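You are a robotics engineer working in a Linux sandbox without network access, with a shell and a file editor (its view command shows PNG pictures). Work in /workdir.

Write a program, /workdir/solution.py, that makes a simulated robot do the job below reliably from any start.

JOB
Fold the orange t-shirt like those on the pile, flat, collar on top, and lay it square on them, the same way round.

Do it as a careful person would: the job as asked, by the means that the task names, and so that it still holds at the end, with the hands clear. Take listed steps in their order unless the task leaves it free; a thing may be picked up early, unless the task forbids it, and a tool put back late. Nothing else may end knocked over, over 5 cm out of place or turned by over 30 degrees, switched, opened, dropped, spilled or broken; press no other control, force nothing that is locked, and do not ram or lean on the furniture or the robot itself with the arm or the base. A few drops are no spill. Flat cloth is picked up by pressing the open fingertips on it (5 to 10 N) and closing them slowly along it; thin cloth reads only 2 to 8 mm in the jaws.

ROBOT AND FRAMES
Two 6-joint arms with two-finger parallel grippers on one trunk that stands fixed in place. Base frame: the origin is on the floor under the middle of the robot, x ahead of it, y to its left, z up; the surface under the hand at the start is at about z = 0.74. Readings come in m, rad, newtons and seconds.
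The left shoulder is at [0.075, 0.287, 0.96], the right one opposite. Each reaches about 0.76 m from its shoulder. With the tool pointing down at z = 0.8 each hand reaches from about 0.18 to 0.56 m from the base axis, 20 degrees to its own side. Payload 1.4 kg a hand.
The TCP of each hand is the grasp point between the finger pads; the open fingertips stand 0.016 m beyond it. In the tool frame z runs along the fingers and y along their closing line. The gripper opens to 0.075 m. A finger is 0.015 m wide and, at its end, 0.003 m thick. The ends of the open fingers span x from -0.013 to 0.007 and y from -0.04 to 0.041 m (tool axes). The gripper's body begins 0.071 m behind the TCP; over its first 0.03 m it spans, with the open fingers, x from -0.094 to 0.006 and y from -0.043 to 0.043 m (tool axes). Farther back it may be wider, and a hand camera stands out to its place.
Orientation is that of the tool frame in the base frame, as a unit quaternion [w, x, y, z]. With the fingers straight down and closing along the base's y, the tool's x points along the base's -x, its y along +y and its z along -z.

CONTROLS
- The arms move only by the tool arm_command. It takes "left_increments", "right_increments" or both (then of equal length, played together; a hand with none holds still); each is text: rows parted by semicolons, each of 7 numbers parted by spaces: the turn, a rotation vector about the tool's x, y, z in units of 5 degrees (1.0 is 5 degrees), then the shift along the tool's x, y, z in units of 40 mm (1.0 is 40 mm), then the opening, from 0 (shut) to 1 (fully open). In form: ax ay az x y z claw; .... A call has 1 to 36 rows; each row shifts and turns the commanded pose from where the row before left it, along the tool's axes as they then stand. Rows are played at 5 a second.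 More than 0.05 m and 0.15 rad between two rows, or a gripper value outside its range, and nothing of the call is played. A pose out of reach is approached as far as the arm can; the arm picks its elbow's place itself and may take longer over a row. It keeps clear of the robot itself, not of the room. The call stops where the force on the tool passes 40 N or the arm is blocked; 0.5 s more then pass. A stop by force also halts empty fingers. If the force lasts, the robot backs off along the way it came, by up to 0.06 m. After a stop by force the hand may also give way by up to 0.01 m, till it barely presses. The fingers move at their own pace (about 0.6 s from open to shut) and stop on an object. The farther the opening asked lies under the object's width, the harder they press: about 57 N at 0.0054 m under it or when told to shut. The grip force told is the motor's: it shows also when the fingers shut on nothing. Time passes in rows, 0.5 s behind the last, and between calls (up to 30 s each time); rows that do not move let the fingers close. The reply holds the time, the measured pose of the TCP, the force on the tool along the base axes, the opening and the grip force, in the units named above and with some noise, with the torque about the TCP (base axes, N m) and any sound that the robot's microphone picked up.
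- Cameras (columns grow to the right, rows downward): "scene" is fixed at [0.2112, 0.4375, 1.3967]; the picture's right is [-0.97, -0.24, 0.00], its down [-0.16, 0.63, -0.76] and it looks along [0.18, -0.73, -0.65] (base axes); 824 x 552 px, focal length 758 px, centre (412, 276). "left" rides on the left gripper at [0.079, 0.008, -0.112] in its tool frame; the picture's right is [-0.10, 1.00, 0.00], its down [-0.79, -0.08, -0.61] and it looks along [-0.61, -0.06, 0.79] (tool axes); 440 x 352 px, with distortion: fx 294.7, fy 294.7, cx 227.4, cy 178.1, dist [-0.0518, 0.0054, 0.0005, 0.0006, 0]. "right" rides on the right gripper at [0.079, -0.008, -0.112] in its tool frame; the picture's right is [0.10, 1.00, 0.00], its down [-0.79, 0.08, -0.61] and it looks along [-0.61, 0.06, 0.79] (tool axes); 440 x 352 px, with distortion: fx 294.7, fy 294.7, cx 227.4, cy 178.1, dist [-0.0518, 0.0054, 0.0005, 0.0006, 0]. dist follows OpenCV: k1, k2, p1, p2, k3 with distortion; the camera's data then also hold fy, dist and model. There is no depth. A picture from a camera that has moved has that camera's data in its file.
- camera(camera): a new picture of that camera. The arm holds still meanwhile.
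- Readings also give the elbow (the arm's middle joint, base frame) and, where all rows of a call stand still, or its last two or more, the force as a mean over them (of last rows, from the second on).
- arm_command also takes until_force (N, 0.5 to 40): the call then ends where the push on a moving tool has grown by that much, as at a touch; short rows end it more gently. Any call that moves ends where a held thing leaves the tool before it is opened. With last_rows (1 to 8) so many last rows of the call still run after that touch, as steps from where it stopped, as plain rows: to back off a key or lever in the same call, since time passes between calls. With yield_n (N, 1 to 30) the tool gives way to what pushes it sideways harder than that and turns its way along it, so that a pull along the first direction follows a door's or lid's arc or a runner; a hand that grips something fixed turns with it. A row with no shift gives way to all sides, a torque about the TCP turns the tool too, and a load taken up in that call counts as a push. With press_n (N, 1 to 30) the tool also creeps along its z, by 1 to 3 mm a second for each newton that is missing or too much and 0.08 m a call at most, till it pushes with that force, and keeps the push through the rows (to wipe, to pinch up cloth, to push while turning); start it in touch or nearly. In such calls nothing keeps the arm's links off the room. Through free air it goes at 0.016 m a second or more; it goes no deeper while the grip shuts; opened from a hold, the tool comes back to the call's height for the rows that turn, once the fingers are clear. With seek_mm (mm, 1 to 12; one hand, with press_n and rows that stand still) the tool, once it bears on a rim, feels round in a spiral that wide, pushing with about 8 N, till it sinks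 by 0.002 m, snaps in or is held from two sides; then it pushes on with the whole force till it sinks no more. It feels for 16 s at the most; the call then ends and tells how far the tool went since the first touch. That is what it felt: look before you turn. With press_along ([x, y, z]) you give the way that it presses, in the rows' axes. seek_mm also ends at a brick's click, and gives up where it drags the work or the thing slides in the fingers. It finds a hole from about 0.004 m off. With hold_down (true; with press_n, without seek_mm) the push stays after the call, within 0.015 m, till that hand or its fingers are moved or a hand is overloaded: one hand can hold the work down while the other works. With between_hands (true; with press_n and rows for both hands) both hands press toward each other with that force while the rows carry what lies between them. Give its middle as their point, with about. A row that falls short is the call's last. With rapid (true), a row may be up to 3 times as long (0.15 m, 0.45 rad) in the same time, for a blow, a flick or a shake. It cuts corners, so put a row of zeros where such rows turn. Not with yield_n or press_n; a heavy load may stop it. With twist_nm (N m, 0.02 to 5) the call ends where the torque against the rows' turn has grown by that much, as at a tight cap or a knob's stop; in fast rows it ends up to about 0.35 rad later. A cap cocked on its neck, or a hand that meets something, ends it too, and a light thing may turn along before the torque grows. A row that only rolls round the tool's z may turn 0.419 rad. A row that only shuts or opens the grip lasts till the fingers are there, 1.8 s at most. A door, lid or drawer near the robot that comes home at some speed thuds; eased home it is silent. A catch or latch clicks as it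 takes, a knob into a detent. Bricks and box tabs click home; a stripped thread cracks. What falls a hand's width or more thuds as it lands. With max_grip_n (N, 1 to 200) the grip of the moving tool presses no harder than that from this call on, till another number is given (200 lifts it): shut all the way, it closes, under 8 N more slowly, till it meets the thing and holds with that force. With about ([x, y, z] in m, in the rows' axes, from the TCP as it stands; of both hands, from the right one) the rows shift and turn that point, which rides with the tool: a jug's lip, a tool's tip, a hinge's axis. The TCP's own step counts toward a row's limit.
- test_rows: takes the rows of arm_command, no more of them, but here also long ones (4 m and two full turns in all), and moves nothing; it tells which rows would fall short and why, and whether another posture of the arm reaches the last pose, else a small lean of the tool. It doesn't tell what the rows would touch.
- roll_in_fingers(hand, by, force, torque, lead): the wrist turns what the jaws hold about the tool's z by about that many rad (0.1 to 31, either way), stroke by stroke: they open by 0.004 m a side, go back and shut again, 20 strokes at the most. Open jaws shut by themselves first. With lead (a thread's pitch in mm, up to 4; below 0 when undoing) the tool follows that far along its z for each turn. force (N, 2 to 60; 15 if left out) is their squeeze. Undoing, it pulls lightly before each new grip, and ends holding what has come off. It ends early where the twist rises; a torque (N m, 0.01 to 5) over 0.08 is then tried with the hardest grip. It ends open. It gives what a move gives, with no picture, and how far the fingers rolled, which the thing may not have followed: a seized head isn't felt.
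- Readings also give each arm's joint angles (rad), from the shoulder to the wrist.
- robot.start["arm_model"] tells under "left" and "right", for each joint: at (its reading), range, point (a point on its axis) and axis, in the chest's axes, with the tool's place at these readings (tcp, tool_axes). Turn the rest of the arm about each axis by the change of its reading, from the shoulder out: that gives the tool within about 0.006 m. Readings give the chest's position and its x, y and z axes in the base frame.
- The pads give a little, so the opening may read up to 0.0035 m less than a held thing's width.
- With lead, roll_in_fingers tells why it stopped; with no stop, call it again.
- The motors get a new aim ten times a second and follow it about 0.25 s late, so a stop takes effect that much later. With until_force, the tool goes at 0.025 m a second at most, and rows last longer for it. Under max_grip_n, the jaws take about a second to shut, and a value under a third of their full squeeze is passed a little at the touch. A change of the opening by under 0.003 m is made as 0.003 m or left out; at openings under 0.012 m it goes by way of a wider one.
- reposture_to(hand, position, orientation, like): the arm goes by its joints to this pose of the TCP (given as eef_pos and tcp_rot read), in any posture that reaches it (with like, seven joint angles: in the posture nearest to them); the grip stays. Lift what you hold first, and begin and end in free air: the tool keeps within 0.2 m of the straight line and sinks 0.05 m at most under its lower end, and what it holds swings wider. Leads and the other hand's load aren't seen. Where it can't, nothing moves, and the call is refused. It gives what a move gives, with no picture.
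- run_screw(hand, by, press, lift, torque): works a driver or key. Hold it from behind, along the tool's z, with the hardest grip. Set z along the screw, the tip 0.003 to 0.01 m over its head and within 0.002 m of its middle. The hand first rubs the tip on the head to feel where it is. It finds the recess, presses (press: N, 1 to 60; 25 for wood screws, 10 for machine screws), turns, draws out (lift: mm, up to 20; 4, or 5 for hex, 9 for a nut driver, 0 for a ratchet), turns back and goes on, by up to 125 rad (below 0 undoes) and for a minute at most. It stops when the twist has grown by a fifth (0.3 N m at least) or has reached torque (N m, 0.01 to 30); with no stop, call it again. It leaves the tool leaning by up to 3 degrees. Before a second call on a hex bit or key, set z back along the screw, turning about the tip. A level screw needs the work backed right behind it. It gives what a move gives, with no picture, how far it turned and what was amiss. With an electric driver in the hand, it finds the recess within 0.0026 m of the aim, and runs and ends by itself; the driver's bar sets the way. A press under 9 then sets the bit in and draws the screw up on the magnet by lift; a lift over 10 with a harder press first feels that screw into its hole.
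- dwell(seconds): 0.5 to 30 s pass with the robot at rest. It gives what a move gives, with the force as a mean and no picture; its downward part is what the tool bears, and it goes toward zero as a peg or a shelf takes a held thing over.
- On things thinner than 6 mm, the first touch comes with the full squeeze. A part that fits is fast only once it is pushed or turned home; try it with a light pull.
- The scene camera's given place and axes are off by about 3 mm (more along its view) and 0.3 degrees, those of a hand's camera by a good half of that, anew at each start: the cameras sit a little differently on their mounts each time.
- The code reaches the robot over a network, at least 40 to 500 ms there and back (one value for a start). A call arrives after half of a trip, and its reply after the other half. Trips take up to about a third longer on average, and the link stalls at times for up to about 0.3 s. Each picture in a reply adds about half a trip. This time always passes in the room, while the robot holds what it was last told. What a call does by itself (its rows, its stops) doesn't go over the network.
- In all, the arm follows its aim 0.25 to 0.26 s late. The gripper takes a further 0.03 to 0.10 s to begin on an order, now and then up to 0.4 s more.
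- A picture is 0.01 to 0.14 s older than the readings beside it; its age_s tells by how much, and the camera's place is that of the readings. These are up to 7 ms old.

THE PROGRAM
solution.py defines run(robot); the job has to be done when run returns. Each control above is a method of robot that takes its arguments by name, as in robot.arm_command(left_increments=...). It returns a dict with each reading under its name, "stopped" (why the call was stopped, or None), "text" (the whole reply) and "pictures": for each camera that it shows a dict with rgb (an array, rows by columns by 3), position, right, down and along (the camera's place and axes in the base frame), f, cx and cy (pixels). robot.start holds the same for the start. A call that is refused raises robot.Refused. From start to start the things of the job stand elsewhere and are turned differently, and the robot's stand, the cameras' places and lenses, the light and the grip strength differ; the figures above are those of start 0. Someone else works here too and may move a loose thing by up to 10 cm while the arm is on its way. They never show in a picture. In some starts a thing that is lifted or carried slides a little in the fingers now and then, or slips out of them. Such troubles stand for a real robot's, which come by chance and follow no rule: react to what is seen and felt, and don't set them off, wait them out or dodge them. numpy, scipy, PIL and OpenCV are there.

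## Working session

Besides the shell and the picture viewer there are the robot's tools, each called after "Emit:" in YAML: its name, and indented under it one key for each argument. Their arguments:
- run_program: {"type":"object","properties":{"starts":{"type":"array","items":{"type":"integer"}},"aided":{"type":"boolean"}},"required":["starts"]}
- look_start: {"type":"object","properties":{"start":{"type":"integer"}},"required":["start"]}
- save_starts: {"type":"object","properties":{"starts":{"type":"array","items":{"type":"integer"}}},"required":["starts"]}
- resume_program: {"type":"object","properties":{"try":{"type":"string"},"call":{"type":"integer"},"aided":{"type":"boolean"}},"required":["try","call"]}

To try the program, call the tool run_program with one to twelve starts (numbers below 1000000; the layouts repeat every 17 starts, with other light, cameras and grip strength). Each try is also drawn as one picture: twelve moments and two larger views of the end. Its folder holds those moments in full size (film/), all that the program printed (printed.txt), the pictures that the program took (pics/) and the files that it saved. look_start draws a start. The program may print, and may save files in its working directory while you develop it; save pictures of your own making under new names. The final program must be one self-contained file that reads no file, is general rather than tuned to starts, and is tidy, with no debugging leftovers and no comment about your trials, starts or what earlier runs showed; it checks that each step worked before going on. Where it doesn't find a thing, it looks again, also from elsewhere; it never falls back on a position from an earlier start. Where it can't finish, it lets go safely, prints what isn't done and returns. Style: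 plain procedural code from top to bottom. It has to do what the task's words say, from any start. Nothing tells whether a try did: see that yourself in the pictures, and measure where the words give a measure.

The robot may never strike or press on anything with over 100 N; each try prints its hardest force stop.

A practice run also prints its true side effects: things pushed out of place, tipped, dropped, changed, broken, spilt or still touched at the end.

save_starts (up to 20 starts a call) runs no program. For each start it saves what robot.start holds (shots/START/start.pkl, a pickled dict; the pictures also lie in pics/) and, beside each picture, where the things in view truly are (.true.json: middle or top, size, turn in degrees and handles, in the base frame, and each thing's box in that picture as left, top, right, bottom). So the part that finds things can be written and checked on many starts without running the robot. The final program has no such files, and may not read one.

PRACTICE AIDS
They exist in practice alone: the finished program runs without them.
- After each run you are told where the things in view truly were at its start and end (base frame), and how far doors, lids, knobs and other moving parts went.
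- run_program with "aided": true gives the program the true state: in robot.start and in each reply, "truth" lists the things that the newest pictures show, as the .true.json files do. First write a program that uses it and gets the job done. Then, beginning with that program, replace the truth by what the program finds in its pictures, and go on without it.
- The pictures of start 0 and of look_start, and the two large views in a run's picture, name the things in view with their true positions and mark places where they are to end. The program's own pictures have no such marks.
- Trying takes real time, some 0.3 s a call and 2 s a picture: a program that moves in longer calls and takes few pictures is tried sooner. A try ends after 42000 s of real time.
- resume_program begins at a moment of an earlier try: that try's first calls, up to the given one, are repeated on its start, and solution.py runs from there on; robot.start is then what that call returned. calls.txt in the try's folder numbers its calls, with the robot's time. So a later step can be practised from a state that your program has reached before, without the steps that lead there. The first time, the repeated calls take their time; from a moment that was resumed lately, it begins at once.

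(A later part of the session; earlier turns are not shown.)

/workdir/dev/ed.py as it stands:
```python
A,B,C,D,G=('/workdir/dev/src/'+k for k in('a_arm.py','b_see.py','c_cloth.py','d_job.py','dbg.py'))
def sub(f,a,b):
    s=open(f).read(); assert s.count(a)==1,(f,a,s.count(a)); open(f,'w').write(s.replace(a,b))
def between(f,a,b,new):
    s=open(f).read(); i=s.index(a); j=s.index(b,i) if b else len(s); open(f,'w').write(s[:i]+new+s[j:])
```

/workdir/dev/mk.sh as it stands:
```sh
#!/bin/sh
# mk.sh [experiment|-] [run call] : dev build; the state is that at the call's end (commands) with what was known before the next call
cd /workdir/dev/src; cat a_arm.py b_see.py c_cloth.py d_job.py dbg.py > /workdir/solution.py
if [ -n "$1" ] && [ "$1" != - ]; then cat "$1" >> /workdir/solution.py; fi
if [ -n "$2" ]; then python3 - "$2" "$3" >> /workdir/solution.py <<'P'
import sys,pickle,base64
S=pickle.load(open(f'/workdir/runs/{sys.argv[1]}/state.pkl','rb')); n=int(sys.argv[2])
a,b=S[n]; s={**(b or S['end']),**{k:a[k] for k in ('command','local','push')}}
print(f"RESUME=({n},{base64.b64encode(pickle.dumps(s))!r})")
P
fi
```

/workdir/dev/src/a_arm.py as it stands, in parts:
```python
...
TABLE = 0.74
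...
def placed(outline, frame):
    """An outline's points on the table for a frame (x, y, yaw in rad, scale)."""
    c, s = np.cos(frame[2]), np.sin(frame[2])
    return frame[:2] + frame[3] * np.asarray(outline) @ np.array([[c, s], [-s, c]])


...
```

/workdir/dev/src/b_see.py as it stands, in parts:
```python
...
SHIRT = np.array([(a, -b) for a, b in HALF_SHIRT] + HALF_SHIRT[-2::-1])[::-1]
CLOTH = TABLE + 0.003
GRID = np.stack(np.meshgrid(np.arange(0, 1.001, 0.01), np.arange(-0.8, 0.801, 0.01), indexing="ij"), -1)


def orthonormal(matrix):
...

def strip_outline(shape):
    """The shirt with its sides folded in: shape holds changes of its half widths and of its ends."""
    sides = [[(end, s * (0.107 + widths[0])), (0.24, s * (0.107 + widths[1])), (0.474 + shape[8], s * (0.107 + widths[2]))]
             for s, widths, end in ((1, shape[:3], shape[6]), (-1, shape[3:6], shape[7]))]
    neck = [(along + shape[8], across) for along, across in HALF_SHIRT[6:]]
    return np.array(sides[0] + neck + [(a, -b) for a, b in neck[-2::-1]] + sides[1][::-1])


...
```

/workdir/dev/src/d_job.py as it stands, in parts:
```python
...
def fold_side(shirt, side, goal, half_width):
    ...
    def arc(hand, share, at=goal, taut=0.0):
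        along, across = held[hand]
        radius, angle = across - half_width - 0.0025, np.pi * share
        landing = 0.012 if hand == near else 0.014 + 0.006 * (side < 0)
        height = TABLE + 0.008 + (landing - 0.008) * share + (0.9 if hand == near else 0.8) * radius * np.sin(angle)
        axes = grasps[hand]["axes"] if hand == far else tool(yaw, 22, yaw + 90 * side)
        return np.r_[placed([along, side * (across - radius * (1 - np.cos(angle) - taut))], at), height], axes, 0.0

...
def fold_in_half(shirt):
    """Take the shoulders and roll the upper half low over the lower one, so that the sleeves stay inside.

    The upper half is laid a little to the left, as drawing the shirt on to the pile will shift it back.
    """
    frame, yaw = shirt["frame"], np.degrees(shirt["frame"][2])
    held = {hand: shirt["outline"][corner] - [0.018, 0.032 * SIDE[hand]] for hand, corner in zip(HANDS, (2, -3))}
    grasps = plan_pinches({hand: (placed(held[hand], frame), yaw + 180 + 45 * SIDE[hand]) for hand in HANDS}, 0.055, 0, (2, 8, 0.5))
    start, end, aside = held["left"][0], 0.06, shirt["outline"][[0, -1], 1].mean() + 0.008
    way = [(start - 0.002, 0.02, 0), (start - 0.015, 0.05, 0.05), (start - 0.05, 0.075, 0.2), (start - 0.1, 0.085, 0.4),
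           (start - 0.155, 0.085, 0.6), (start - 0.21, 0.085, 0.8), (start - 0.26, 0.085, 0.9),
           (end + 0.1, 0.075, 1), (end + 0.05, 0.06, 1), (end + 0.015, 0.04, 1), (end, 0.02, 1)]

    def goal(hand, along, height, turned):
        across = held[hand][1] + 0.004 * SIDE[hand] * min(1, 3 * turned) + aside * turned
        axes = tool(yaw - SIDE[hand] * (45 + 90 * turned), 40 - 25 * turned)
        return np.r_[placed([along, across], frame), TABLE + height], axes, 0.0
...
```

View /tmp/m.png

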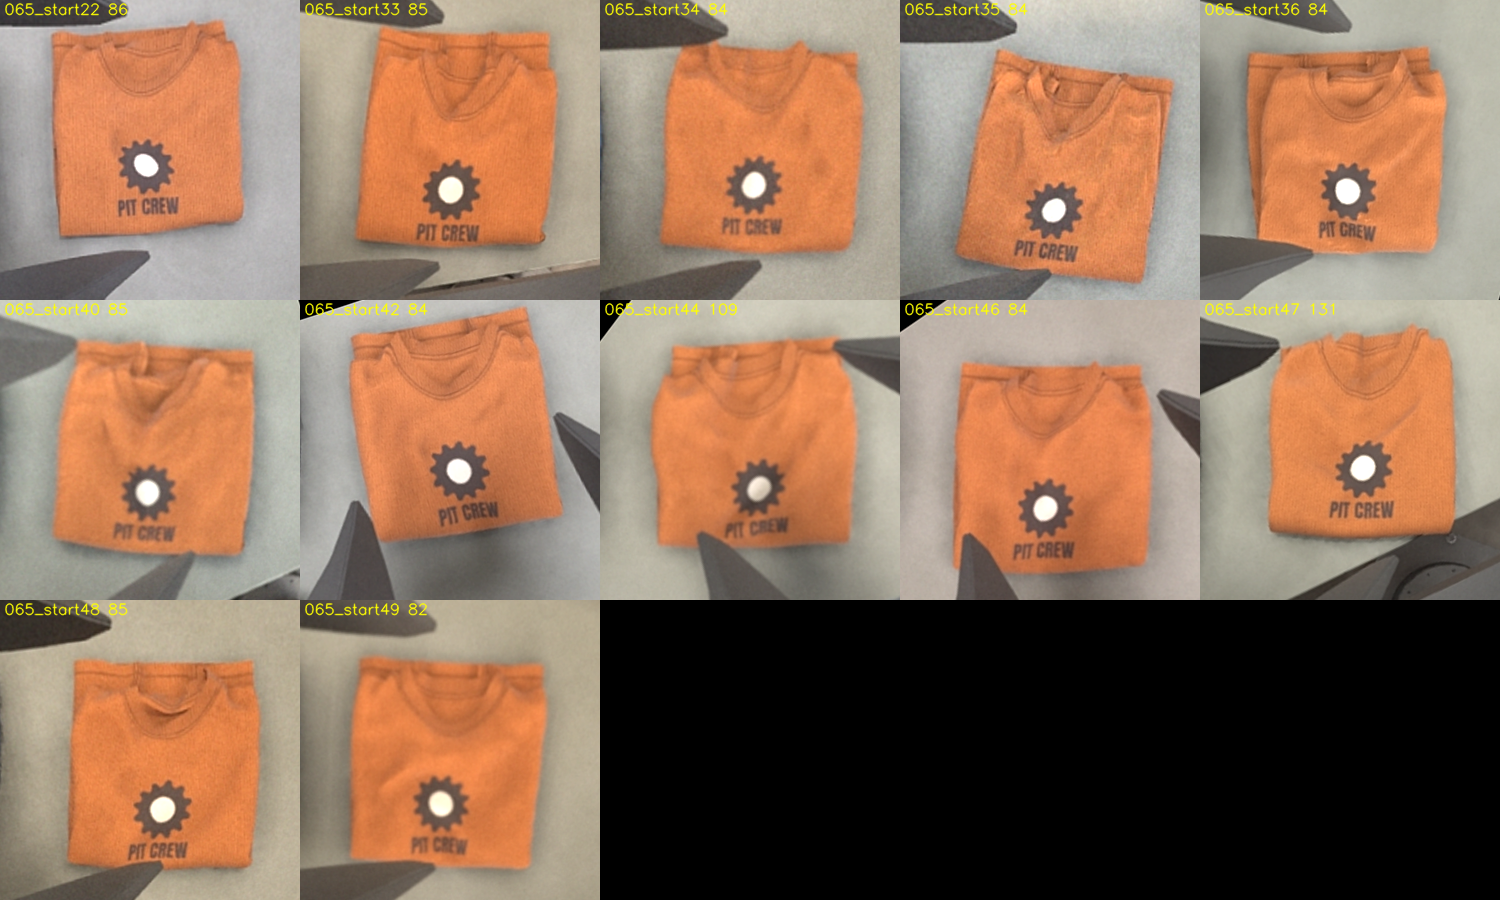

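```bash
cd /workdir/runs; for n in $(ls | cut -c1-3 | uniq | head -41); do d=$(ls -d ${n}_* | head -1); c=$(ls -d ${n}_* | wc -l); echo "$d x$c calls $(head -1 $d/calls.txt | cut -d' ' -f1)-$(tail -1 $d/calls.txt | cut -d' ' -f1): $(grep -o '^def [a-z_0-9]*' $d/solution.py | cut -c5- | sort -u > /tmp/cur; comm -13 /tmp/seen /tmp/cur 2>/dev/null | tr '\n' ' ' | cut -c1-150; cat /tmp/seen /tmp/cur 2>/dev/null | sort -u > /tmp/s2; mv /tmp/s2 /tmp/seen)"; done; rm /tmp/seen
```

```text
002_start1 x1 calls -: 
003_start9 x1 calls 1-22: cam dump go init keep line play pose quat run show tool truth 
004_start7 x1 calls 1-34: at azim best_look joints lean lookpose low park reach route shirt_frame side_fold survey sync tipoff touch 
005_start7 x1 calls 1-2: fk pinch thin travel 
006_start13 x3 calls 1-2: rows 
007_start15 x1 calls 1-42: feasible near_pose pinch_pose 
008_start15 x1 calls 1-46: aim_of bearing begin blend camera_pose edges_of fit_edges fit_shirt fold_side gap_of heading job look_at look_pose make_view move nearest_sides on_pla
009_start15 x1 calls 1-227: 
010_start15 x1 calls 1-71: balls_of brush_off fit_outline fold_hem hover links_of make_up_lag over pair room_between strip_outline 
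011_start15 x1 calls 1-71: snap 
012_start15 x1 calls 1-96: stack_outline 
013_start15 x1 calls 1-92: 
014_start15 x1 calls 1-83: 
015_start15 x1 calls 1-82: 
016_start15 x1 calls 1-103: overlaps plan plan_pinches pp strains 
017_start15 x1 calls 1-90: 
018_start15 x1 calls 1-102: 
019_start15 x1 calls 1-89: 
020_start15 x1 calls 1-90: 
021_start15 x1 calls 1-90: 
022_start15 x1 calls 1-73: 
023_start15 x1 calls 1-71: 
024_start15 x1 calls 1-85: 
025_start15 x1 calls 1-108: 
026_start15 x1 calls 1-126: 
027_start15 x1 calls 1-62: 
028_start0 x12 calls 1-17: blue search votes_for 
029_start10 x6 calls 1-41: calibrate check_hold draw_on_pile find_pile fit_form flat_outline fold_in_half folded_outline goal_over half_outline let_go log look_with_both note pi
030_start10 x6 calls 1-88: 
031_start13 x6 calls 1-111: attempt balanced beside fold lay_on_pile nudge offset_from 
032_start14 x1 calls 1-127: 
033_start14 x1 calls 1-132: 
034_start14 x1 calls 1-126: inspect 
035_start14 x1 calls 1-198: 
036_start14 x1 calls 1-148: 
037_start14 x1 calls 1-145: trial 
038_start14 x1 calls 1-131: 
039_start14 x1 calls 1-126: 
040_start14 x1 calls 1-128: 
041_start0 x6 calls 1-131: look_close within 
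042_start18 x6 calls 1-104: head: cannot open '002_start1/calls.txt' for reading: No such file or directory
tail: cannot open '002_start1/calls.txt' for reading: No such file or directory
grep: 002_start1/solution.py: No such file or directory
```

```bash
cd /workdir/runs; for n in 012 013 014 015 016 017 018 019 020 021 022 023 024 025 026 027; do d=$(ls -d ${n}_*); echo "--- $n $(wc -l < $d/solution.py) lines"; awk '/^def (job|run)\(/{buf=""} {buf=buf"\n"$0} END{print buf}' $d/solution.py | grep -E "pinch|goal|way|def |move" | head -7 | cut -c1-190; done
```

```text
--- 012 705 lines
def job():
    g=plan_pinch(hand,placed([fold+deep,mid],frame),heading(yaw),yaw-90,0.075,3)
    travel({hand:over(g)}); move({hand:hover(g,0.05)})
    pinch([g]); move({hand:[pinch_pose(g,TABLE,0.0)]})
    move({hand:[pose_near(hand,*k) for k in up]},0.03); take_view('scene')
    move({hand:[pose_near(hand,*k) for k in path]},0.03); take_view('scene')
    way=[(0.115,L-0.005),(0.09,L-0.025),(0.05,L-0.06),(0.0,L-0.11),(-0.04,0.045),(-0.07,0.02)]
--- 013 704 lines
def job():
    g=plan_pinch(hand,placed([fold+deep,mid],frame),heading(yaw),yaw-90,0.075,3)
    travel({hand:over(g)}); move({hand:hover(g,0.05)})
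    pinch([g]); move({hand:[pinch_pose(g,TABLE,0.0)]})
    move({hand:[pose_near(hand,*k) for k in up]},0.03) or 1/0; take_view('scene')
    move({hand:[pose_near(hand,*k) for k in path]},0.03) or 1/0; take_view('scene')
    way=[(0.115,L-0.005),(0.09,L-0.025),(0.05,L-0.06),(0.0,L-0.11),(-0.04,0.045),(-0.07,0.02)]
--- 014 690 lines
def job():
    def at(across,z): return pose_near(hand,np.r_[placed([0,across],P),z],axes,OPEN)
    travel({hand:at(0.15,0.85)}); move({hand:[at(0.15,0.8),at(0.15,0.752)]}); show(); take_view(hand)
    move({hand:[at(y,0.752) for y in (0.12,0.09,0.06)]},0.02); show(); take_view(hand)
    move({hand:[at(y,0.752) for y in (0.03,0.0,-0.03)]},0.02); show()
    move({hand:[at(0.0,0.76),at(0.0,0.86)]}); show()
--- 015 687 lines
def job():
    def at(x,y,yaw,z): return pose_near(hand,np.array([x,y,z]),tool(yaw),OPEN)
    travel({hand:at(*A,0.85)}); move({hand:[at(*A,0.8)]*2}); make_up_lag(hand)
    move({hand:[at(*A,z) for z in (0.79,0.78,0.772)]}); show(); take_view(hand)
        move({hand:[at(*(A+(B-A)*f),0.772) for f in np.linspace(f0,f1,5)[1:]]},0.02); show()
    move({hand:[at(*B,0.8),at(*B,0.86)]}); show()
--- 016 729 lines
def job():
    G=plan_pinches({h:(placed([along[h],0.103-deep],frame),yaw-90) for h in HANDS},0.068)
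    move({'right':[O['right']]}) or 1/0
    move({h:hover(G[h],0.05) for h in HANDS}) or 1/0
    pinch(G); move({h:[pinch_pose(G[h],TABLE,0.0)] for h in HANDS})
    move(pp(plan({h:[(np.r_[placed([along[h],0.103-deep-a],frame),TABLE+z],tool(yaw),0.0) for a,z in up] for h in HANDS})),0.03) or 1/0
    def goal(h,y,z,t): return np.r_[placed([along[h]-0.118,y],P),top+z],tool(py,t,py+90),0.0
--- 017 720 lines
def job():
    G=plan_pinches({hand:(placed([deep,0],frame),yaw-0.01)},0.075); g=G[hand]
    travel(over(G)); move({hand:hover(g,0.05)}); make_up_lag(hand)
    pinch(G); move({hand:[pinch_pose(g,TABLE,0.0)]})
    move(plan({hand:up}),0.03) or 1/0; show()
    move(plan({hand:path},(1,3,1)),0.03) or 1/0; show()
    way=[(0.115,L-0.005),(0.09,L-0.025),(0.05,L-0.06),(0.0,L-0.11),(-0.04,0.04),(-0.062,0.016)]
--- 018 708 lines
def job():
    def at(x,y,yaw,z): return pose_near(hand,np.array([x,y,z]),tool(yaw),OPEN)
    travel({hand:at(*A,0.9)}); move({hand:[at(*A,0.84)]*2}); make_up_lag(hand)
    move({hand:[at(*A,z) for z in (0.81,0.79,0.775)]}); show(); take_view(hand)
        move({hand:[at(*(A+(B-A)*f),0.775) for f in np.linspace(f0,f1,5)[1:]]},0.025); show()
    move({hand:[at(*B,0.82),at(*B,0.88)]}); show()
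--- 019 718 lines
def job():
    G=plan_pinches({hand:(placed([0.11,0.103-deep],frame),yaw-90)},0.07); g=G[hand]
    travel(over(G,0.09)); move({hand:hover(g,0.05)}); make_up_lag(hand)
    pinch(G); move({hand:[pinch_pose(g,TABLE,0.0)]})
    def goal(p,z,y): return np.r_[p,z],tool(y),0.0
    move(plan({hand:[goal(a+(b-a)*f,0.755,yaw+(py-yaw)*f) for f in np.linspace(0,1,8)]}),0.03) or 1/0; show()
    way=[(-0.18,0.785),(-0.16,0.81),(-0.13,0.825),(-0.1,0.825),(-0.07,0.82)]
--- 020 718 lines
def job():
    G=plan_pinches({hand:(placed([0.105,-0.103+deep],frame),yaw+90)},0.07); g=G[hand]
    travel(over(G,0.09)); move({hand:hover(g,0.05)}); make_up_lag(hand)
    pinch(G); move({hand:[pinch_pose(g,TABLE,0.0)]})
    def goal(p,z,y,t=0): return np.r_[p,z],tool(y,t,y-90),0.0
    way=[(-0.061,0.02,-10),(-0.045,0.065,-20),(-0.01,0.105,-20),(0.04,0.135,-10),(0.09,0.145,0)]
    move(plan({hand:[goal(placed([0.105,y],frame),TABLE+z,yaw,t) for y,z,t in way]}),0.03) or 1/0; show()
--- 021 721 lines
def job():
    G=plan_pinches({h:(placed([deep,w*SIDE[h]],frame),yaw) for h in HANDS},0.066,(3,8,0.7))
    move({h:hover(G[h],0.05) for h in HANDS}) or 1/0
    pinch(G); move({h:[pinch_pose(G[h],TABLE,0.0)] for h in HANDS})
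    def goal(h,x,z,t=0,g=0.0): return np.r_[x,w*SIDE[h],TABLE+z],turn(np.radians(t)*np.array([0,1,0]))@G[h]['axes'],g
    way=[(x0,0.02,0),(x0,0.07,-5),(x0-0.01,0.13,-5),(x0-0.03,0.18,0),(0.29,0.21,0),(0.25,0.215,0)]
    move(pp(plan({h:[goal(h,*k) for k in way] for h in HANDS})),0.03) or 1/0; show()
--- 022 725 lines
def job():
    G=plan_pinches({h:(placed(held[h],frame),yaw+180+45*SIDE[h]) for h in HANDS},0.055,(2,8,0.5))
    move({h:hover(G[h],0.032) for h in HANDS}) or 1/0
    pinch(G); move({h:[pinch_pose(G[h],TABLE,0.0)] for h in HANDS})
    def goal(h,a,z,f,g=0.0):
    way=[(start-0.002,0.02,0)]+[(middle+r*np.cos(a),0.012+0.012*a/np.pi+0.8*r*np.sin(a),a/np.pi) for a in np.radians([20,40,60,80,100,120,140,155,168,180])]
    P=pp(plan({h:[goal(h,*k) for k in way] for h in HANDS}))
--- 023 725 lines
def job():
    G=plan_pinches({h:(placed(held[h],frame),yaw+180+45*SIDE[h]) for h in HANDS},0.055,(2,8,0.5))
    move({h:hover(G[h],0.032) for h in HANDS}) or 1/0
    pinch(G); move({h:[pinch_pose(G[h],TABLE,0.0)] for h in HANDS})
    def goal(h,a,z,f,g=0.0):
    way=[(start-0.002,0.02,0),(start-0.015,0.05,0.05),(start-0.05,0.075,0.2),(start-0.1,0.085,0.4),(start-0.16,0.085,0.6),(start-0.22,0.085,0.8),(start-0.28,0.085,0.9),(end+0.1,0.075,1),(end
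    P=pp(plan({h:[goal(h,*k) for k in way] for h in HANDS}))
--- 024 709 lines
def job():
    def at(x,y,yaw,z): return np.array([x,y,z]),tool(yaw),OPEN
    travel({hand:pose_near(hand,*at(*A,0.85))}); move({hand:[pose_near(hand,*at(*A,0.8))]*2}); make_up_lag(hand)
    move(plan({hand:[at(*A,z) for z in (0.78,0.76,0.748,0.742)]})); show(); take_view(hand)
        move(plan({hand:[at(*(A+(B-A)*f),0.742) for f in np.linspace(f0,f1,12)[1:]]}),0.025); show()
    move(plan({hand:[at(*B,0.79),at(*B,0.85)]}))
--- 025 715 lines
def job():
    G=plan_pinches({hand:(placed([0.118,0.103-deep],frame),yaw-90)},0.07); g=G[hand]
    travel(over(G,0.09)); move({hand:hover(g,0.05)}); make_up_lag(hand)
    pinch(G); move({hand:[pinch_pose(g,TABLE,0.0)]})
    def goal(p,z,y): return np.r_[p,z],tool(y),0.0
    move(plan({hand:[goal(a+(b-a)*f,0.755,yaw+(py-yaw)*f) for f in np.linspace(0,1,8)]}),0.03) or 1/0; show()
    for way in ([(-0.19,0.785),(-0.165,0.81),(-0.135,0.825),(-0.1,0.83),(-0.06,0.84)],[(-0.02,0.85)],[(0.01,0.855)],[(0.036,0.855)],[(0.052,0.83),(0.064,0.80)]):
--- 026 712 lines
def job():
    def at(a,c,yaw,z,g=OPEN): return np.r_[placed([a,c],P),z],tool(py+yaw),g
    travel({hand:pose_near(hand,*at(*A,0.89))}); move({hand:[pose_near(hand,*at(*A,0.84))]*2}); make_up_lag(hand)
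    move(plan({hand:[at(*A,z) for z in (0.82,0.80,0.789,0.783)]}))
    move(plan({hand:[at(*(A+(B-A)*f),0.783) for f in np.linspace(0,1,4)[1:]]}),0.025)
    move(plan({hand:[at(*B,0.82),at(*B,0.87)]})); show()
        move(plan({hand:[at(-0.1,c,0,z) for z in (0.83,0.80,0.789,0.783,0.783,0.81,0.86)]})); show()
--- 027 712 lines
def job():
    def at(x,y,yaw,z): return np.array([x,y,z]),tool(yaw),OPEN
    travel({hand:pose_near(hand,*at(*A,0.85))}); move({hand:[pose_near(hand,*at(*A,0.79))]*2}); make_up_lag(hand)
    move(plan({hand:[at(*A,z) for z in (0.76,0.746,0.74)]}))
    move(plan({hand:[at(*(A+(B-A)*f),0.74) for f in np.linspace(0,1,6)[1:]]}),0.025)
    move(plan({hand:[at(*B,0.77),at(*B,0.85)]}))
```

```bash
cd /workdir/dev; python3 - <<'E'
import cv2,glob,numpy as np
ims=[]
for n in range(12,28):
    d=glob.glob(f'/workdir/runs/{n:03d}_*')[0]; f=sorted(glob.glob(d+'/pics/*.png'))[-1]; im=cv2.imread(f); im=cv2.resize(im,(375,270)); cv2.putText(im,f'{n} '+f.split('/')[-1],(4,16),0,0.55,(0,255,255),1); ims.append(im)
cv2.imwrite('/tmp/m.png',np.vstack([np.hstack(ims[i:i+4]) for i in range(0,16,4)]))
E
```

```text
(no output)
```

View /tmp/m.png

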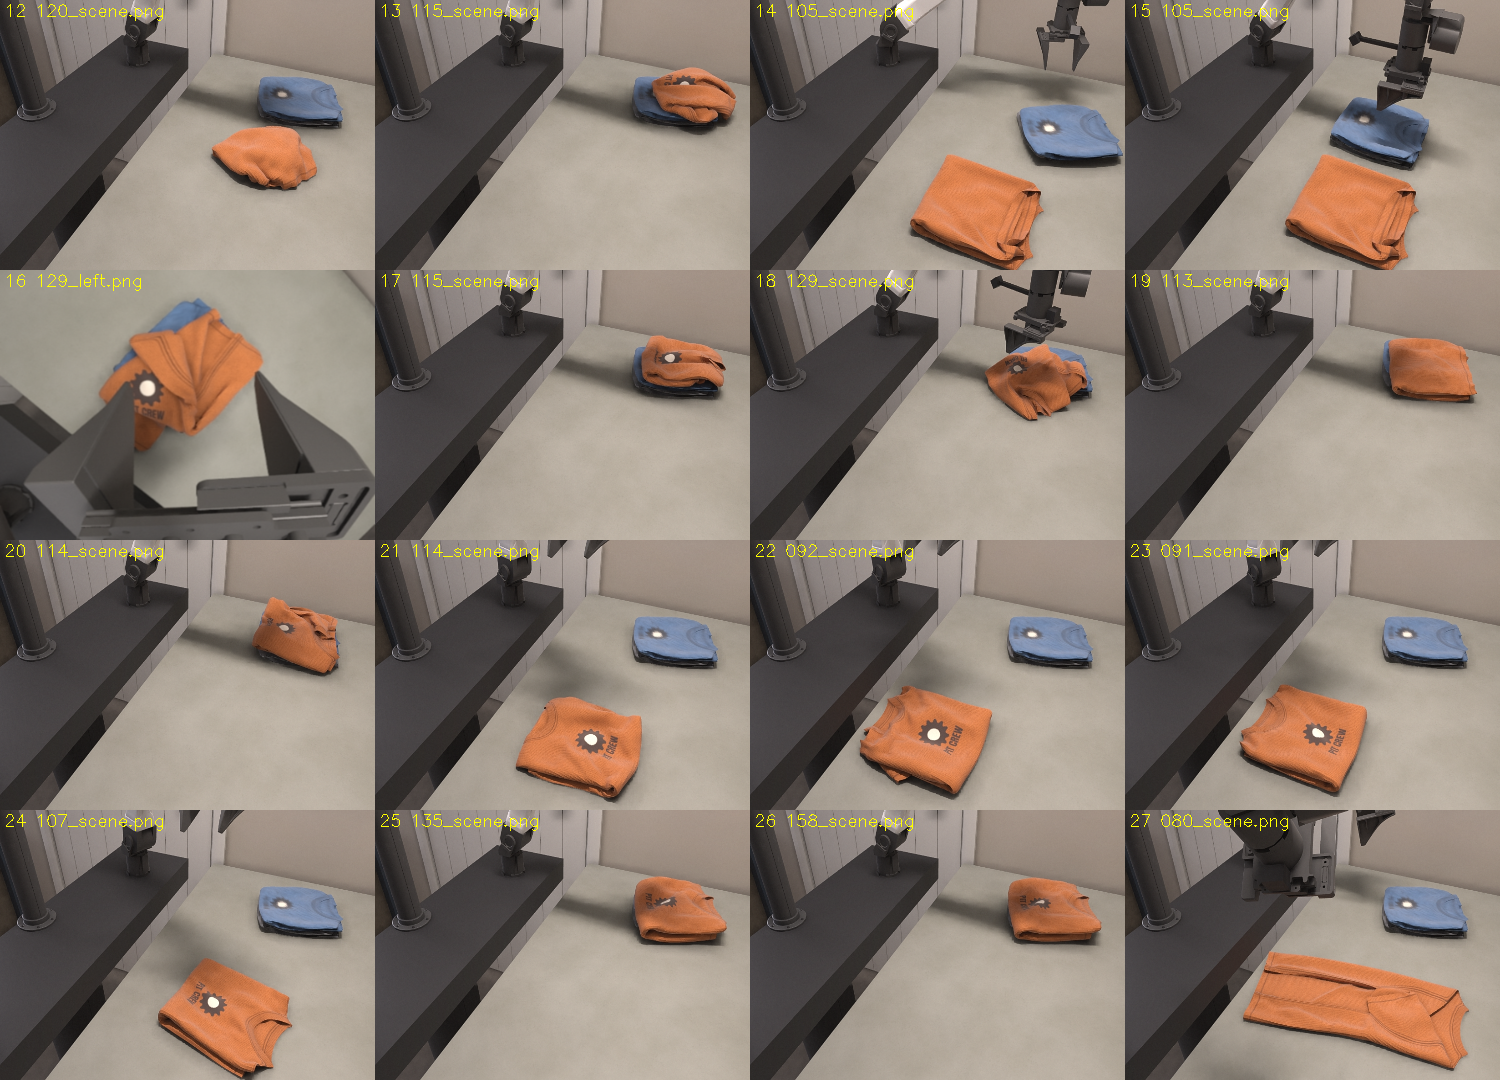

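```bash
cd /workdir/dev; cp -r src old/src_065; cat > /tmp/e.py <<'E'
import sys; sys.path.insert(0,'/workdir/dev')
from ed import *
sub(B,'''CLOTH = TABLE + 0.003
''','''CLOTH = TABLE + 0.003
# The left side is folded in deeper toward the hem, by this slope, as that flap unrolls a little on the way to the pile.
TAPER = {1: 0.05, -1: 0.0}
''')
between(B,'def strip_outline','    neck =','''def strip_outline(shape):
    """The shirt with its sides folded in: shape holds changes of its half widths and of its ends."""
    sides = [[(along, s * (0.107 + width - TAPER[s] * (0.45 - along))) for along, width in zip((end, 0.24, 0.474 + shape[8]), widths)]
             for s, widths, end in ((1, shape[:3], shape[6]), (-1, shape[3:6], shape[7]))]
''')
sub(D,'''        radius, angle = across - half_width - 0.0025, np.pi * share
''','''        radius, angle = across - half_width - 0.0025 + TAPER[side] * (0.45 - along), np.pi * share
        inward = radius * (1 - np.cos(angle) - taut)
''')
sub(D,'''placed([along, side * (across - radius * (1 - np.cos(angle) - taut))], at)''','''placed([along + TAPER[side] * inward, side * (across - inward)], at)''')
sub(D,'''shirt["outline"][[0, -1], 1].mean() + 0.008''','''shirt["outline"][-1, 1] - shirt["outline"][-3, 1] + 0.008''')
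E
python3 /tmp/e.py; ./mk.sh; python3 fake.py 2>&1 | tail -20 | cut -c1-200
```

```text
0 folded t=208 {}
1 folded t=205 {}
2 folded t=199 {}
3 folded t=206 {'r1': (0.005, 42)}
4 folded t=219 {'r1': (0.005, 20), 'wall': (0.005, 105)}
5 folded t=204 {}
6 folded t=206 {'r1': (0.004, 42)}
7 folded t=202 {}
8 folded t=199 {}
9 folded t=199 {}
10 folded t=224 {}
11 folded t=200 {'r1': (0.004, 42)}
12 folded t=203 {}
13 folded t=207 {'r1': (0.005, 42)}
14 folded t=205 {}
15 folded t=208 {'r1': (0.005, 20)}
16 folded t=205 {}
```

```bash
cd /workdir/dev && ls && wc -l src/*.py && cat src/a_arm.py
```

```text
camerr.py
crop.py
e1.py
e2.py
e3.py
ed.py
env.py
fake.py
fin.py
fins.py
gm_left.npy
gm_right.npy
kin.py
lb.py
lg.sh
lib.py
lib0.py
lib1.py
lib2.py
log.pkl
mk.sh
mont.py
old
ov.py
src
state.pkl
t.py
t10.py
t11.py
t12.py
t13.py
t14.py
t15.py
t16.py
t17.py
t18.py
t19.py
t2.py
t20.py
t21.py
t22.py
t23.py
t24.py
t25.py
t26.py
t27.py
t28.py
t29.py
t3.py
t30.py
t31.py
t4.py
t5.py
t6.py
t7.py
t8.py
t9.py
var.sh
vis0.py
  325 src/a_arm.py
  301 src/b_see.py
  113 src/c_cloth.py
  339 src/d_job.py
   71 src/dbg.py
   35 src/x50.py
   36 src/x51.py
   36 src/x52.py
   27 src/x53.py
   28 src/x60.py
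   38 src/x61.py
   39 src/x62.py
 1388 total
from contextlib import suppress

import cv2
import numpy as np
from scipy.linalg import block_diag
from scipy.spatial.transform import Rotation

HANDS = ("left", "right")
SIDE = {"left": 1, "right": -1}
OTHER = {"left": "right", "right": "left"}
TABLE = 0.74
PILE_TOP = TABLE + 0.041
OPEN = 0.075
UP = np.array([0.0, 0.0, 1.0])

state = {}


class Trouble(Exception):
    """A step has failed; the text tells what is not done."""


# ---------------------------------------------------------------- geometry

def turn(vector):
    return Rotation.from_rotvec(vector).as_matrix()


def heading(degrees):
    return np.array([np.cos(np.radians(degrees)), np.sin(np.radians(degrees)), 0.0])


def bearing(vector):
    return np.degrees(np.arctan2(vector[1], vector[0]))


def wrapped(angle):
    return (angle + np.pi) % (2 * np.pi) - np.pi


def unit(vector):
    return vector / (np.linalg.norm(vector, axis=-1, keepdims=True) + 1e-12)


def tool(yaw, tilt=0.0, toward=None):
    """Fingers down and closing across the heading yaw; their tips lean by tilt toward a heading."""
    axis = heading((yaw if toward is None else toward) - 90)
    return turn(np.radians(tilt) * axis) @ turn(np.radians(yaw) * UP) @ np.diag([-1.0, 1.0, -1.0])


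def placed(outline, frame):
    """An outline's points on the table for a frame (x, y, yaw in rad, scale)."""
    c, s = np.cos(frame[2]), np.sin(frame[2])
    return frame[:2] + frame[3] * np.asarray(outline) @ np.array([[c, s], [-s, c]])


def within(points, frame):
    """Points on the table as along and across a frame."""
    return placed(np.asarray(points)[..., :2] - frame[:2], np.array([0, 0, -frame[2], 1]))


def blend(a, b, share):
    return a @ turn(share * Rotation.from_matrix(a.T @ b).as_rotvec())


# ---------------------------------------------------------------- the arms' build

UPPER_ARM, FOREARM, FOREARM_BEND = 0.264, 0.2523, 0.2409
WRIST, HAND_LENGTH, HAND_OFFSET = 0.074, 0.1664, 0.0439
# Balls that stand for the hand: x, y, z (tool axes), radius, and the way that they follow the opening.
HAND_BALLS = np.array([[x, s * y, z, radius, s * follows] for s in (-1, 1) for x, y, z, radius, follows in (
    (0.003, 0.002, 0.011, 0.01, 0.5), (-0.002, 0.018, -0.02, 0.012, 0.5), (-0.062, 0.023, -0.057, 0.008, 0.5),
    (-0.004, 0.051, -0.053, 0.014, 0), (-0.085, 0.051, -0.068, 0.012, 0))]
    + [[-0.05, 0, -0.11, 0.028, 0], [-0.046, 0, -0.17, 0.036, 0], [0.089, 0, -0.125, 0.012, 0], [0.028, 0, -0.115, 0.013, 0]])
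FINGERTIPS = [0, 5]
SAG = np.array([0, 0.01, 0, 0.025, 0, 0])
STAND_FRONT, STAND_TOP = 0.163, 0.864
WALL_RANGE = 0.56, 0.69


def shoulder(hand):
    return np.array([0.06, 0.3 * SIDE[hand], 0.96])


def joints(hand, position, axes):
    """Joint angles for tool poses, and how far the elbow has to stretch."""
    x, y, z = axes[..., 0], axes[..., 1], axes[..., 2]
    wrist = position - HAND_LENGTH * z - HAND_OFFSET * x - shoulder(hand)
    swing = np.arctan2(wrist[..., 1], wrist[..., 0])
    c, s = np.cos(swing), np.sin(swing)
    pitch = np.arctan2(-z[..., 2], z[..., 0] * c + z[..., 1] * s)
    yaw = np.arcsin(np.clip(z[..., 1] * c - z[..., 0] * s, -1, 1))
    back = np.stack([np.sin(pitch) * c, np.sin(pitch) * s, np.cos(pitch)], -1)
    roll = np.arctan2((y * back).sum(-1), -(x * back).sum(-1))
    out = np.hypot(wrist[..., 0], wrist[..., 1]) - 0.02 - WRIST * np.cos(pitch)
    high = wrist[..., 2] + WRIST * np.sin(pitch)
    stretch = np.hypot(out, high)
    span, rise = np.clip(stretch, 0.05, UPPER_ARM + FOREARM - 1e-6), np.arctan2(high, out)
    upper = rise + np.arccos(np.clip((UPPER_ARM ** 2 + span ** 2 - FOREARM ** 2) / (2 * UPPER_ARM * span), -1, 1))
    fore = rise - np.arccos(np.clip((FOREARM ** 2 + span ** 2 - UPPER_ARM ** 2) / (2 * FOREARM * span), -1, 1))
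    fore = fore - FOREARM_BEND
    return np.stack([swing, np.pi / 2 - upper, upper - fore, pitch + fore, yaw, roll], -1), stretch


def links_of(hand, angles):
    """The places of shoulder, elbow and wrist, the way the wrist points, and the normal of the arm's plane."""
    swing, lift, elbow, pitch = (angles[..., k, None] for k in range(4))
    out = np.cos(swing) * [1, 0, 0] + np.sin(swing) * [0, 1, 0]
    upper = np.pi / 2 - lift
    fore = upper - elbow
    ways = [np.cos(a) * out + np.sin(a) * UP for a in (upper, fore + FOREARM_BEND, fore - pitch)]
    root = shoulder(hand) + 0.02 * out
    bend = root + UPPER_ARM * ways[0]
    return root, bend, bend + FOREARM * ways[1], ways[2], np.cross(UP, out)


def tool_pose(hand, angles):
    """Tool poses for joint angles."""
    _, _, wrist, way, across = links_of(hand, angles)
    yaw, roll = angles[..., 4, None], angles[..., 5, None]
    back = np.cross(way, across)
    z = np.cos(yaw) * way + np.sin(yaw) * across
    x = -np.cos(roll) * back + np.sin(roll) * np.cross(back, z)
    return wrist + WRIST * way + HAND_LENGTH * z + HAND_OFFSET * x, np.stack([x, np.cross(z, x), z], -1)


def balls_of(hand, position, axes, gap):
    """Centres and radii of balls that fill the hand and the arm, for true poses, as the controller sees them."""
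    angles = joints(hand, position - state["local"][hand], axes)[0] - state["offsets"][hand]
    position, axes = tool_pose(hand, angles)
    local = HAND_BALLS[:, :3] + np.multiply.outer(gap, HAND_BALLS[:, 4:] * [0, 1, 0])
    root, bend, wrist, way, across = links_of(hand, angles)
    arm = [(wrist, 0.03), (wrist + WRIST * way + 0.063 * np.cross(way, across), 0.036), (bend, 0.07)]
    arm += [(bend + f * (wrist - bend), 0.045) for f in (0.25, 0.5, 0.75)]
    arm += [(bend + f * (root - bend), 0.045) for f in (0.25, 0.5)]
    centres = np.concatenate([position[..., None, :] + np.einsum("...ij,...kj->...ki", axes, local),
                              np.stack([centre for centre, _ in arm], -2)], -2)
    return centres, np.r_[HAND_BALLS[:, 3], [radius for _, radius in arm]]


def overlaps(a, b):
    """By how many metres each pair from two sets of balls is closer than it should be."""
    apart = np.linalg.norm(a[0][..., :, None, :] - b[0][..., None, :, :], axis=-1)
    return (0.018 + a[1][:, None] + b[1] - apart).reshape(*apart.shape[:-2], -1)


def shifted(hand, position, axes, offsets):
    """The pose that results when the joints stand off by these angles."""
    angles = joints(hand, position, axes)[0]
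    (p0, r0), (p1, r1) = tool_pose(hand, angles), tool_pose(hand, angles + offsets)
    return position + p1 - p0, r1 @ np.swapaxes(r0, -1, -2) @ axes


def strains(hand, position, axes, gap):
    """By how many metres true poses overstep the arm's reach, its joints' ends, the stand, table, pile and wall."""
    angles, stretch = joints(hand, position - state["local"][hand], axes)
    angles = angles - state["offsets"][hand]
    centres, radii = balls = balls_of(hand, position, axes, gap)
    front, top = centres[..., 0] - STAND_FRONT - 0.004, centres[..., 2] - STAND_TOP - 0.009
    stand = np.where((front > 0) & (top > 0), np.hypot(front, top), np.maximum(front, top))
    table = np.delete(TABLE - 0.004 + radii - centres[..., 2], FINGERTIPS, -1)
    if "pile" in state:
        beyond = np.abs(within(centres[..., :len(HAND_BALLS), :], state["pile"]["frame"])) - state["pile"]["outline"][2]
        beyond = np.concatenate([beyond, centres[..., :len(HAND_BALLS), 2:] - PILE_TOP], -1)
        clear = np.linalg.norm(np.maximum(beyond, 0), axis=-1) + np.minimum(beyond.max(-1), 0)
        wall = np.clip(state["pile"]["frame"][1] + 0.19, *WALL_RANGE)
        table = np.concatenate([table, HAND_BALLS[:, 3] - 0.004 - clear, centres[..., 1] + radii - wall], -1)
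    reach = np.stack([0.19 - stretch, stretch - 0.508, 0.2 * (-1.2 - angles[..., 1])], -1)
    return np.concatenate([reach, 0.2 * (np.abs(angles[..., 3:]) - [1.5, 1.45, 2.0]), radii - stand, table], -1), balls


def tcp_for(tip, axes, gap=0.0):
    """The TCP that puts the middle between the fingertips over tip, their lowest corner at its height."""
    lever = axes @ np.array([-0.003, 0, 0.016])
    lever[..., 2] -= 0.01 * np.abs(axes[..., 2, 0]) + (gap / 2 + 0.002) * np.abs(axes[..., 2, 1])
    return tip - lever


def tip_of(pose):
    return pose[0] - tcp_for(np.zeros(3), pose[1], pose[2])


def plan(goals, weights=None, smooth=1.0):
    """Poses for each hand's list of (tip, axes, gap) goals, turned no more than reach and room call for.

    A hand's weights tell how much a turn about the vertical, the tool's x and the tool's y is shunned.
    """
    hands, count = list(goals), max(len(path) for path in goals.values())
    tips, wanted, gaps = ({hand: np.array([path[min(k, len(path) - 1)][part] for k in range(count)])
                           for hand, path in goals.items()} for part in range(3))
    size = 3 * len(hands)

    def poses_of(turns):
        poses = {}
        for k, hand in enumerate(hands):
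            yaw, lean, tilt = (turn((turns[..., 3 * k + i, None] * axis).reshape(-1, 3)).reshape(*turns.shape[:-1], 3, 3)
                               for i, axis in enumerate((UP, [1, 0, 0], [0, 1, 0])))
            axes = yaw @ wanted[hand] @ lean @ tilt
            poses[hand] = tcp_for(tips[hand], axes, gaps[hand]), axes, gaps[hand]
        return poses

    def faults_of(turns):
        faults, balls = zip(*[strains(hand, *pose) for hand, pose in poses_of(turns).items()])
        return np.concatenate(faults + ((overlaps(*balls),) if len(balls) == 2 else ()), -1)

    prior = np.kron(np.eye(count), np.diag(np.ravel([(weights or {}).get(hand, (1, 1, 1)) for hand in hands]) ** 2))
    steps = np.kron(np.diff(np.eye(count), axis=0), np.eye(size))
    prior = prior + smooth ** 2 * steps.T @ steps
    turns = np.zeros((count, size))
    for round_ in range(45):
        faults = faults_of(turns + 1e-4 * np.eye(size + 1, size, -1)[:, None])
        softness = 0.0012 + 0.01 * 0.85 ** round_
        costs = 0.15 * np.logaddexp(0, faults / softness)
        slopes = (costs[1:] - costs[0]) / 1e-4
        normal = prior + block_diag(*np.einsum("ink,jnk->nij", slopes, slopes))
        step = -np.linalg.solve(normal, prior @ turns.ravel() + np.einsum("ink,nk->ni", slopes, costs[0]).ravel())
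        turns += 0.6 * step.reshape(count, size) / max(1, np.abs(step).max() / 0.25)
    worst = faults_of(turns).max(-1)
    if worst.max() > 0.004:
        raise Trouble("out of reach: " + ", ".join(f"{hand} hand at {tips[hand][worst.argmax()].round(2)}" for hand in hands))
    return {hand: list(zip(*poses)) for hand, poses in poses_of(turns).items()}


def pose_near(hand, tip, axes, gap=0.0):
    return plan({hand: [(tip, axes, gap)]})[hand][0]


# ---------------------------------------------------------------- moving

def read_pose(hand):
    w, x, y, z = state["reply"][hand + "_tcp_rot"]
    return np.array(state["reply"][hand + "_eef_pos"]), Rotation.from_quat([x, y, z, w]).as_matrix()


def gap_of(hand):
    return state["reply"][hand + "_finger_gap"]


def true_pose(hand):
    position, axes = shifted(hand, *read_pose(hand), state["offsets"][hand])
    return position + state["local"][hand], axes, gap_of(hand)


def to_command(hand, pose):
    position, axes = shifted(hand, pose[0] - state["local"][hand], pose[1], -state["offsets"][hand])
    return position + state["push"][hand], axes, pose[2]


def aim_of(hand):
    """The true pose that the hand was last sent to."""
    position, axes, gap = state["command"][hand]
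    position, axes = shifted(hand, position - state["push"][hand], axes, state["offsets"][hand])
    return position + state["local"][hand], axes, gap


def rows_between(a, b, step):
    angle = Rotation.from_matrix(a[1].T @ b[1]).magnitude()
    return max(1, int(np.ceil(max(np.linalg.norm(b[0] - a[0]) / step, angle / 0.145) - 0.02)))


def move(paths, step=0.04):
    """Lead the hands through their lists of true poses (TCP, axes, gap), in step with each other."""
    length = max(len(path) for path in paths.values())
    poses = {hand: [state["command"][hand]] for hand in paths}
    for k in range(length):
        goals = {hand: to_command(hand, path[min(k, len(path) - 1)]) for hand, path in paths.items()}
        count = max(rows_between(poses[hand][-1], goals[hand], step) for hand in paths)
        for hand, b in goals.items():
            a = poses[hand][-1]
            poses[hand] += [(a[0] + (b[0] - a[0]) * f, blend(a[1], b[1], f), a[2] + (b[2] - a[2]) * f)
                            for f in np.arange(1, count + 1) / count]
    for first in range(0, len(next(iter(poses.values()))) - 1, 36):
        rows = {}
        for hand in paths:
            part = poses[hand][first:first + 37]
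            rows[hand + "_increments"] = ";".join(row_text(a, b) for a, b in zip(part, part[1:]))
            state["command"][hand] = part[-1]
        reply = state["reply"] = state["robot"].arm_command(**rows)
        short = max(np.linalg.norm(read_pose(hand)[0] - state["command"][hand][0]) for hand in paths)
        if reply["stopped"] or ("out of reach" in reply["text"] and short > 0.02):
            for hand in paths:
                state["command"][hand] = (*read_pose(hand), state["command"][hand][2])
            raise Trouble(f"the arm fell short of its way ({reply['stopped'] or 'out of reach'})")


def row_text(a, b):
    angles = np.degrees(Rotation.from_matrix(a[1].T @ b[1]).as_rotvec()) / 5
    shift = a[1].T @ (b[0] - a[0]) / 0.04
    return " ".join(f"{value:.5f}" for value in (*angles, *shift, np.clip(b[2] / OPEN, 0, 1)))


def travel(goals):
    """Take empty hands to these poses by evenly turning joints, keeping them off the table."""
    paths = {}
    for hand, goal in goals.items():
        state["local"][hand], state["push"][hand] = np.zeros(3), np.zeros(3)
        start = aim_of(hand)
        a, b = joints(hand, *start[:2])[0], joints(hand, *goal[:2])[0]
        positions, axes = tool_pose(hand, a + (b - a) * np.linspace(0, 1, 121)[1:-1, None])
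        lowest = min(start[0][2], goal[0][2], 0.9)
        paths[hand] = [start] + [(np.maximum(p, [-1, -1, lowest]), r, goal[2]) for p, r in zip(positions, axes)] + [goal]
    keep = [0]
    for k in range(1, 120):
        if any(rows_between(path[keep[-1]], path[k + 1], 0.045) > 1 for path in paths.values()):
            keep.append(k)
    move({hand: [path[k] for k in keep[1:] + [120]] for hand, path in paths.items()}, 0.048)


def parked(hand):
    return np.array([0.3, 0.45 * SIDE[hand], 0.95]), tool(20 * SIDE[hand], 15), OPEN


def park(hands=HANDS):
    away = [hand for hand in hands if np.linalg.norm(aim_of(hand)[0] - parked(hand)[0]) > 0.03]
    if away:
        travel({hand: parked(hand) for hand in away})


def begin(robot):
    state.update(robot=robot, reply=robot.start, offsets={}, local={}, push={}, command={}, repeats=0)
    for hand in HANDS:
        state["offsets"][hand] = SAG.copy()
        state["local"][hand], state["push"][hand] = np.zeros(3), np.zeros(3)
        state["command"][hand] = (*read_pose(hand), min(gap_of(hand), OPEN))
```

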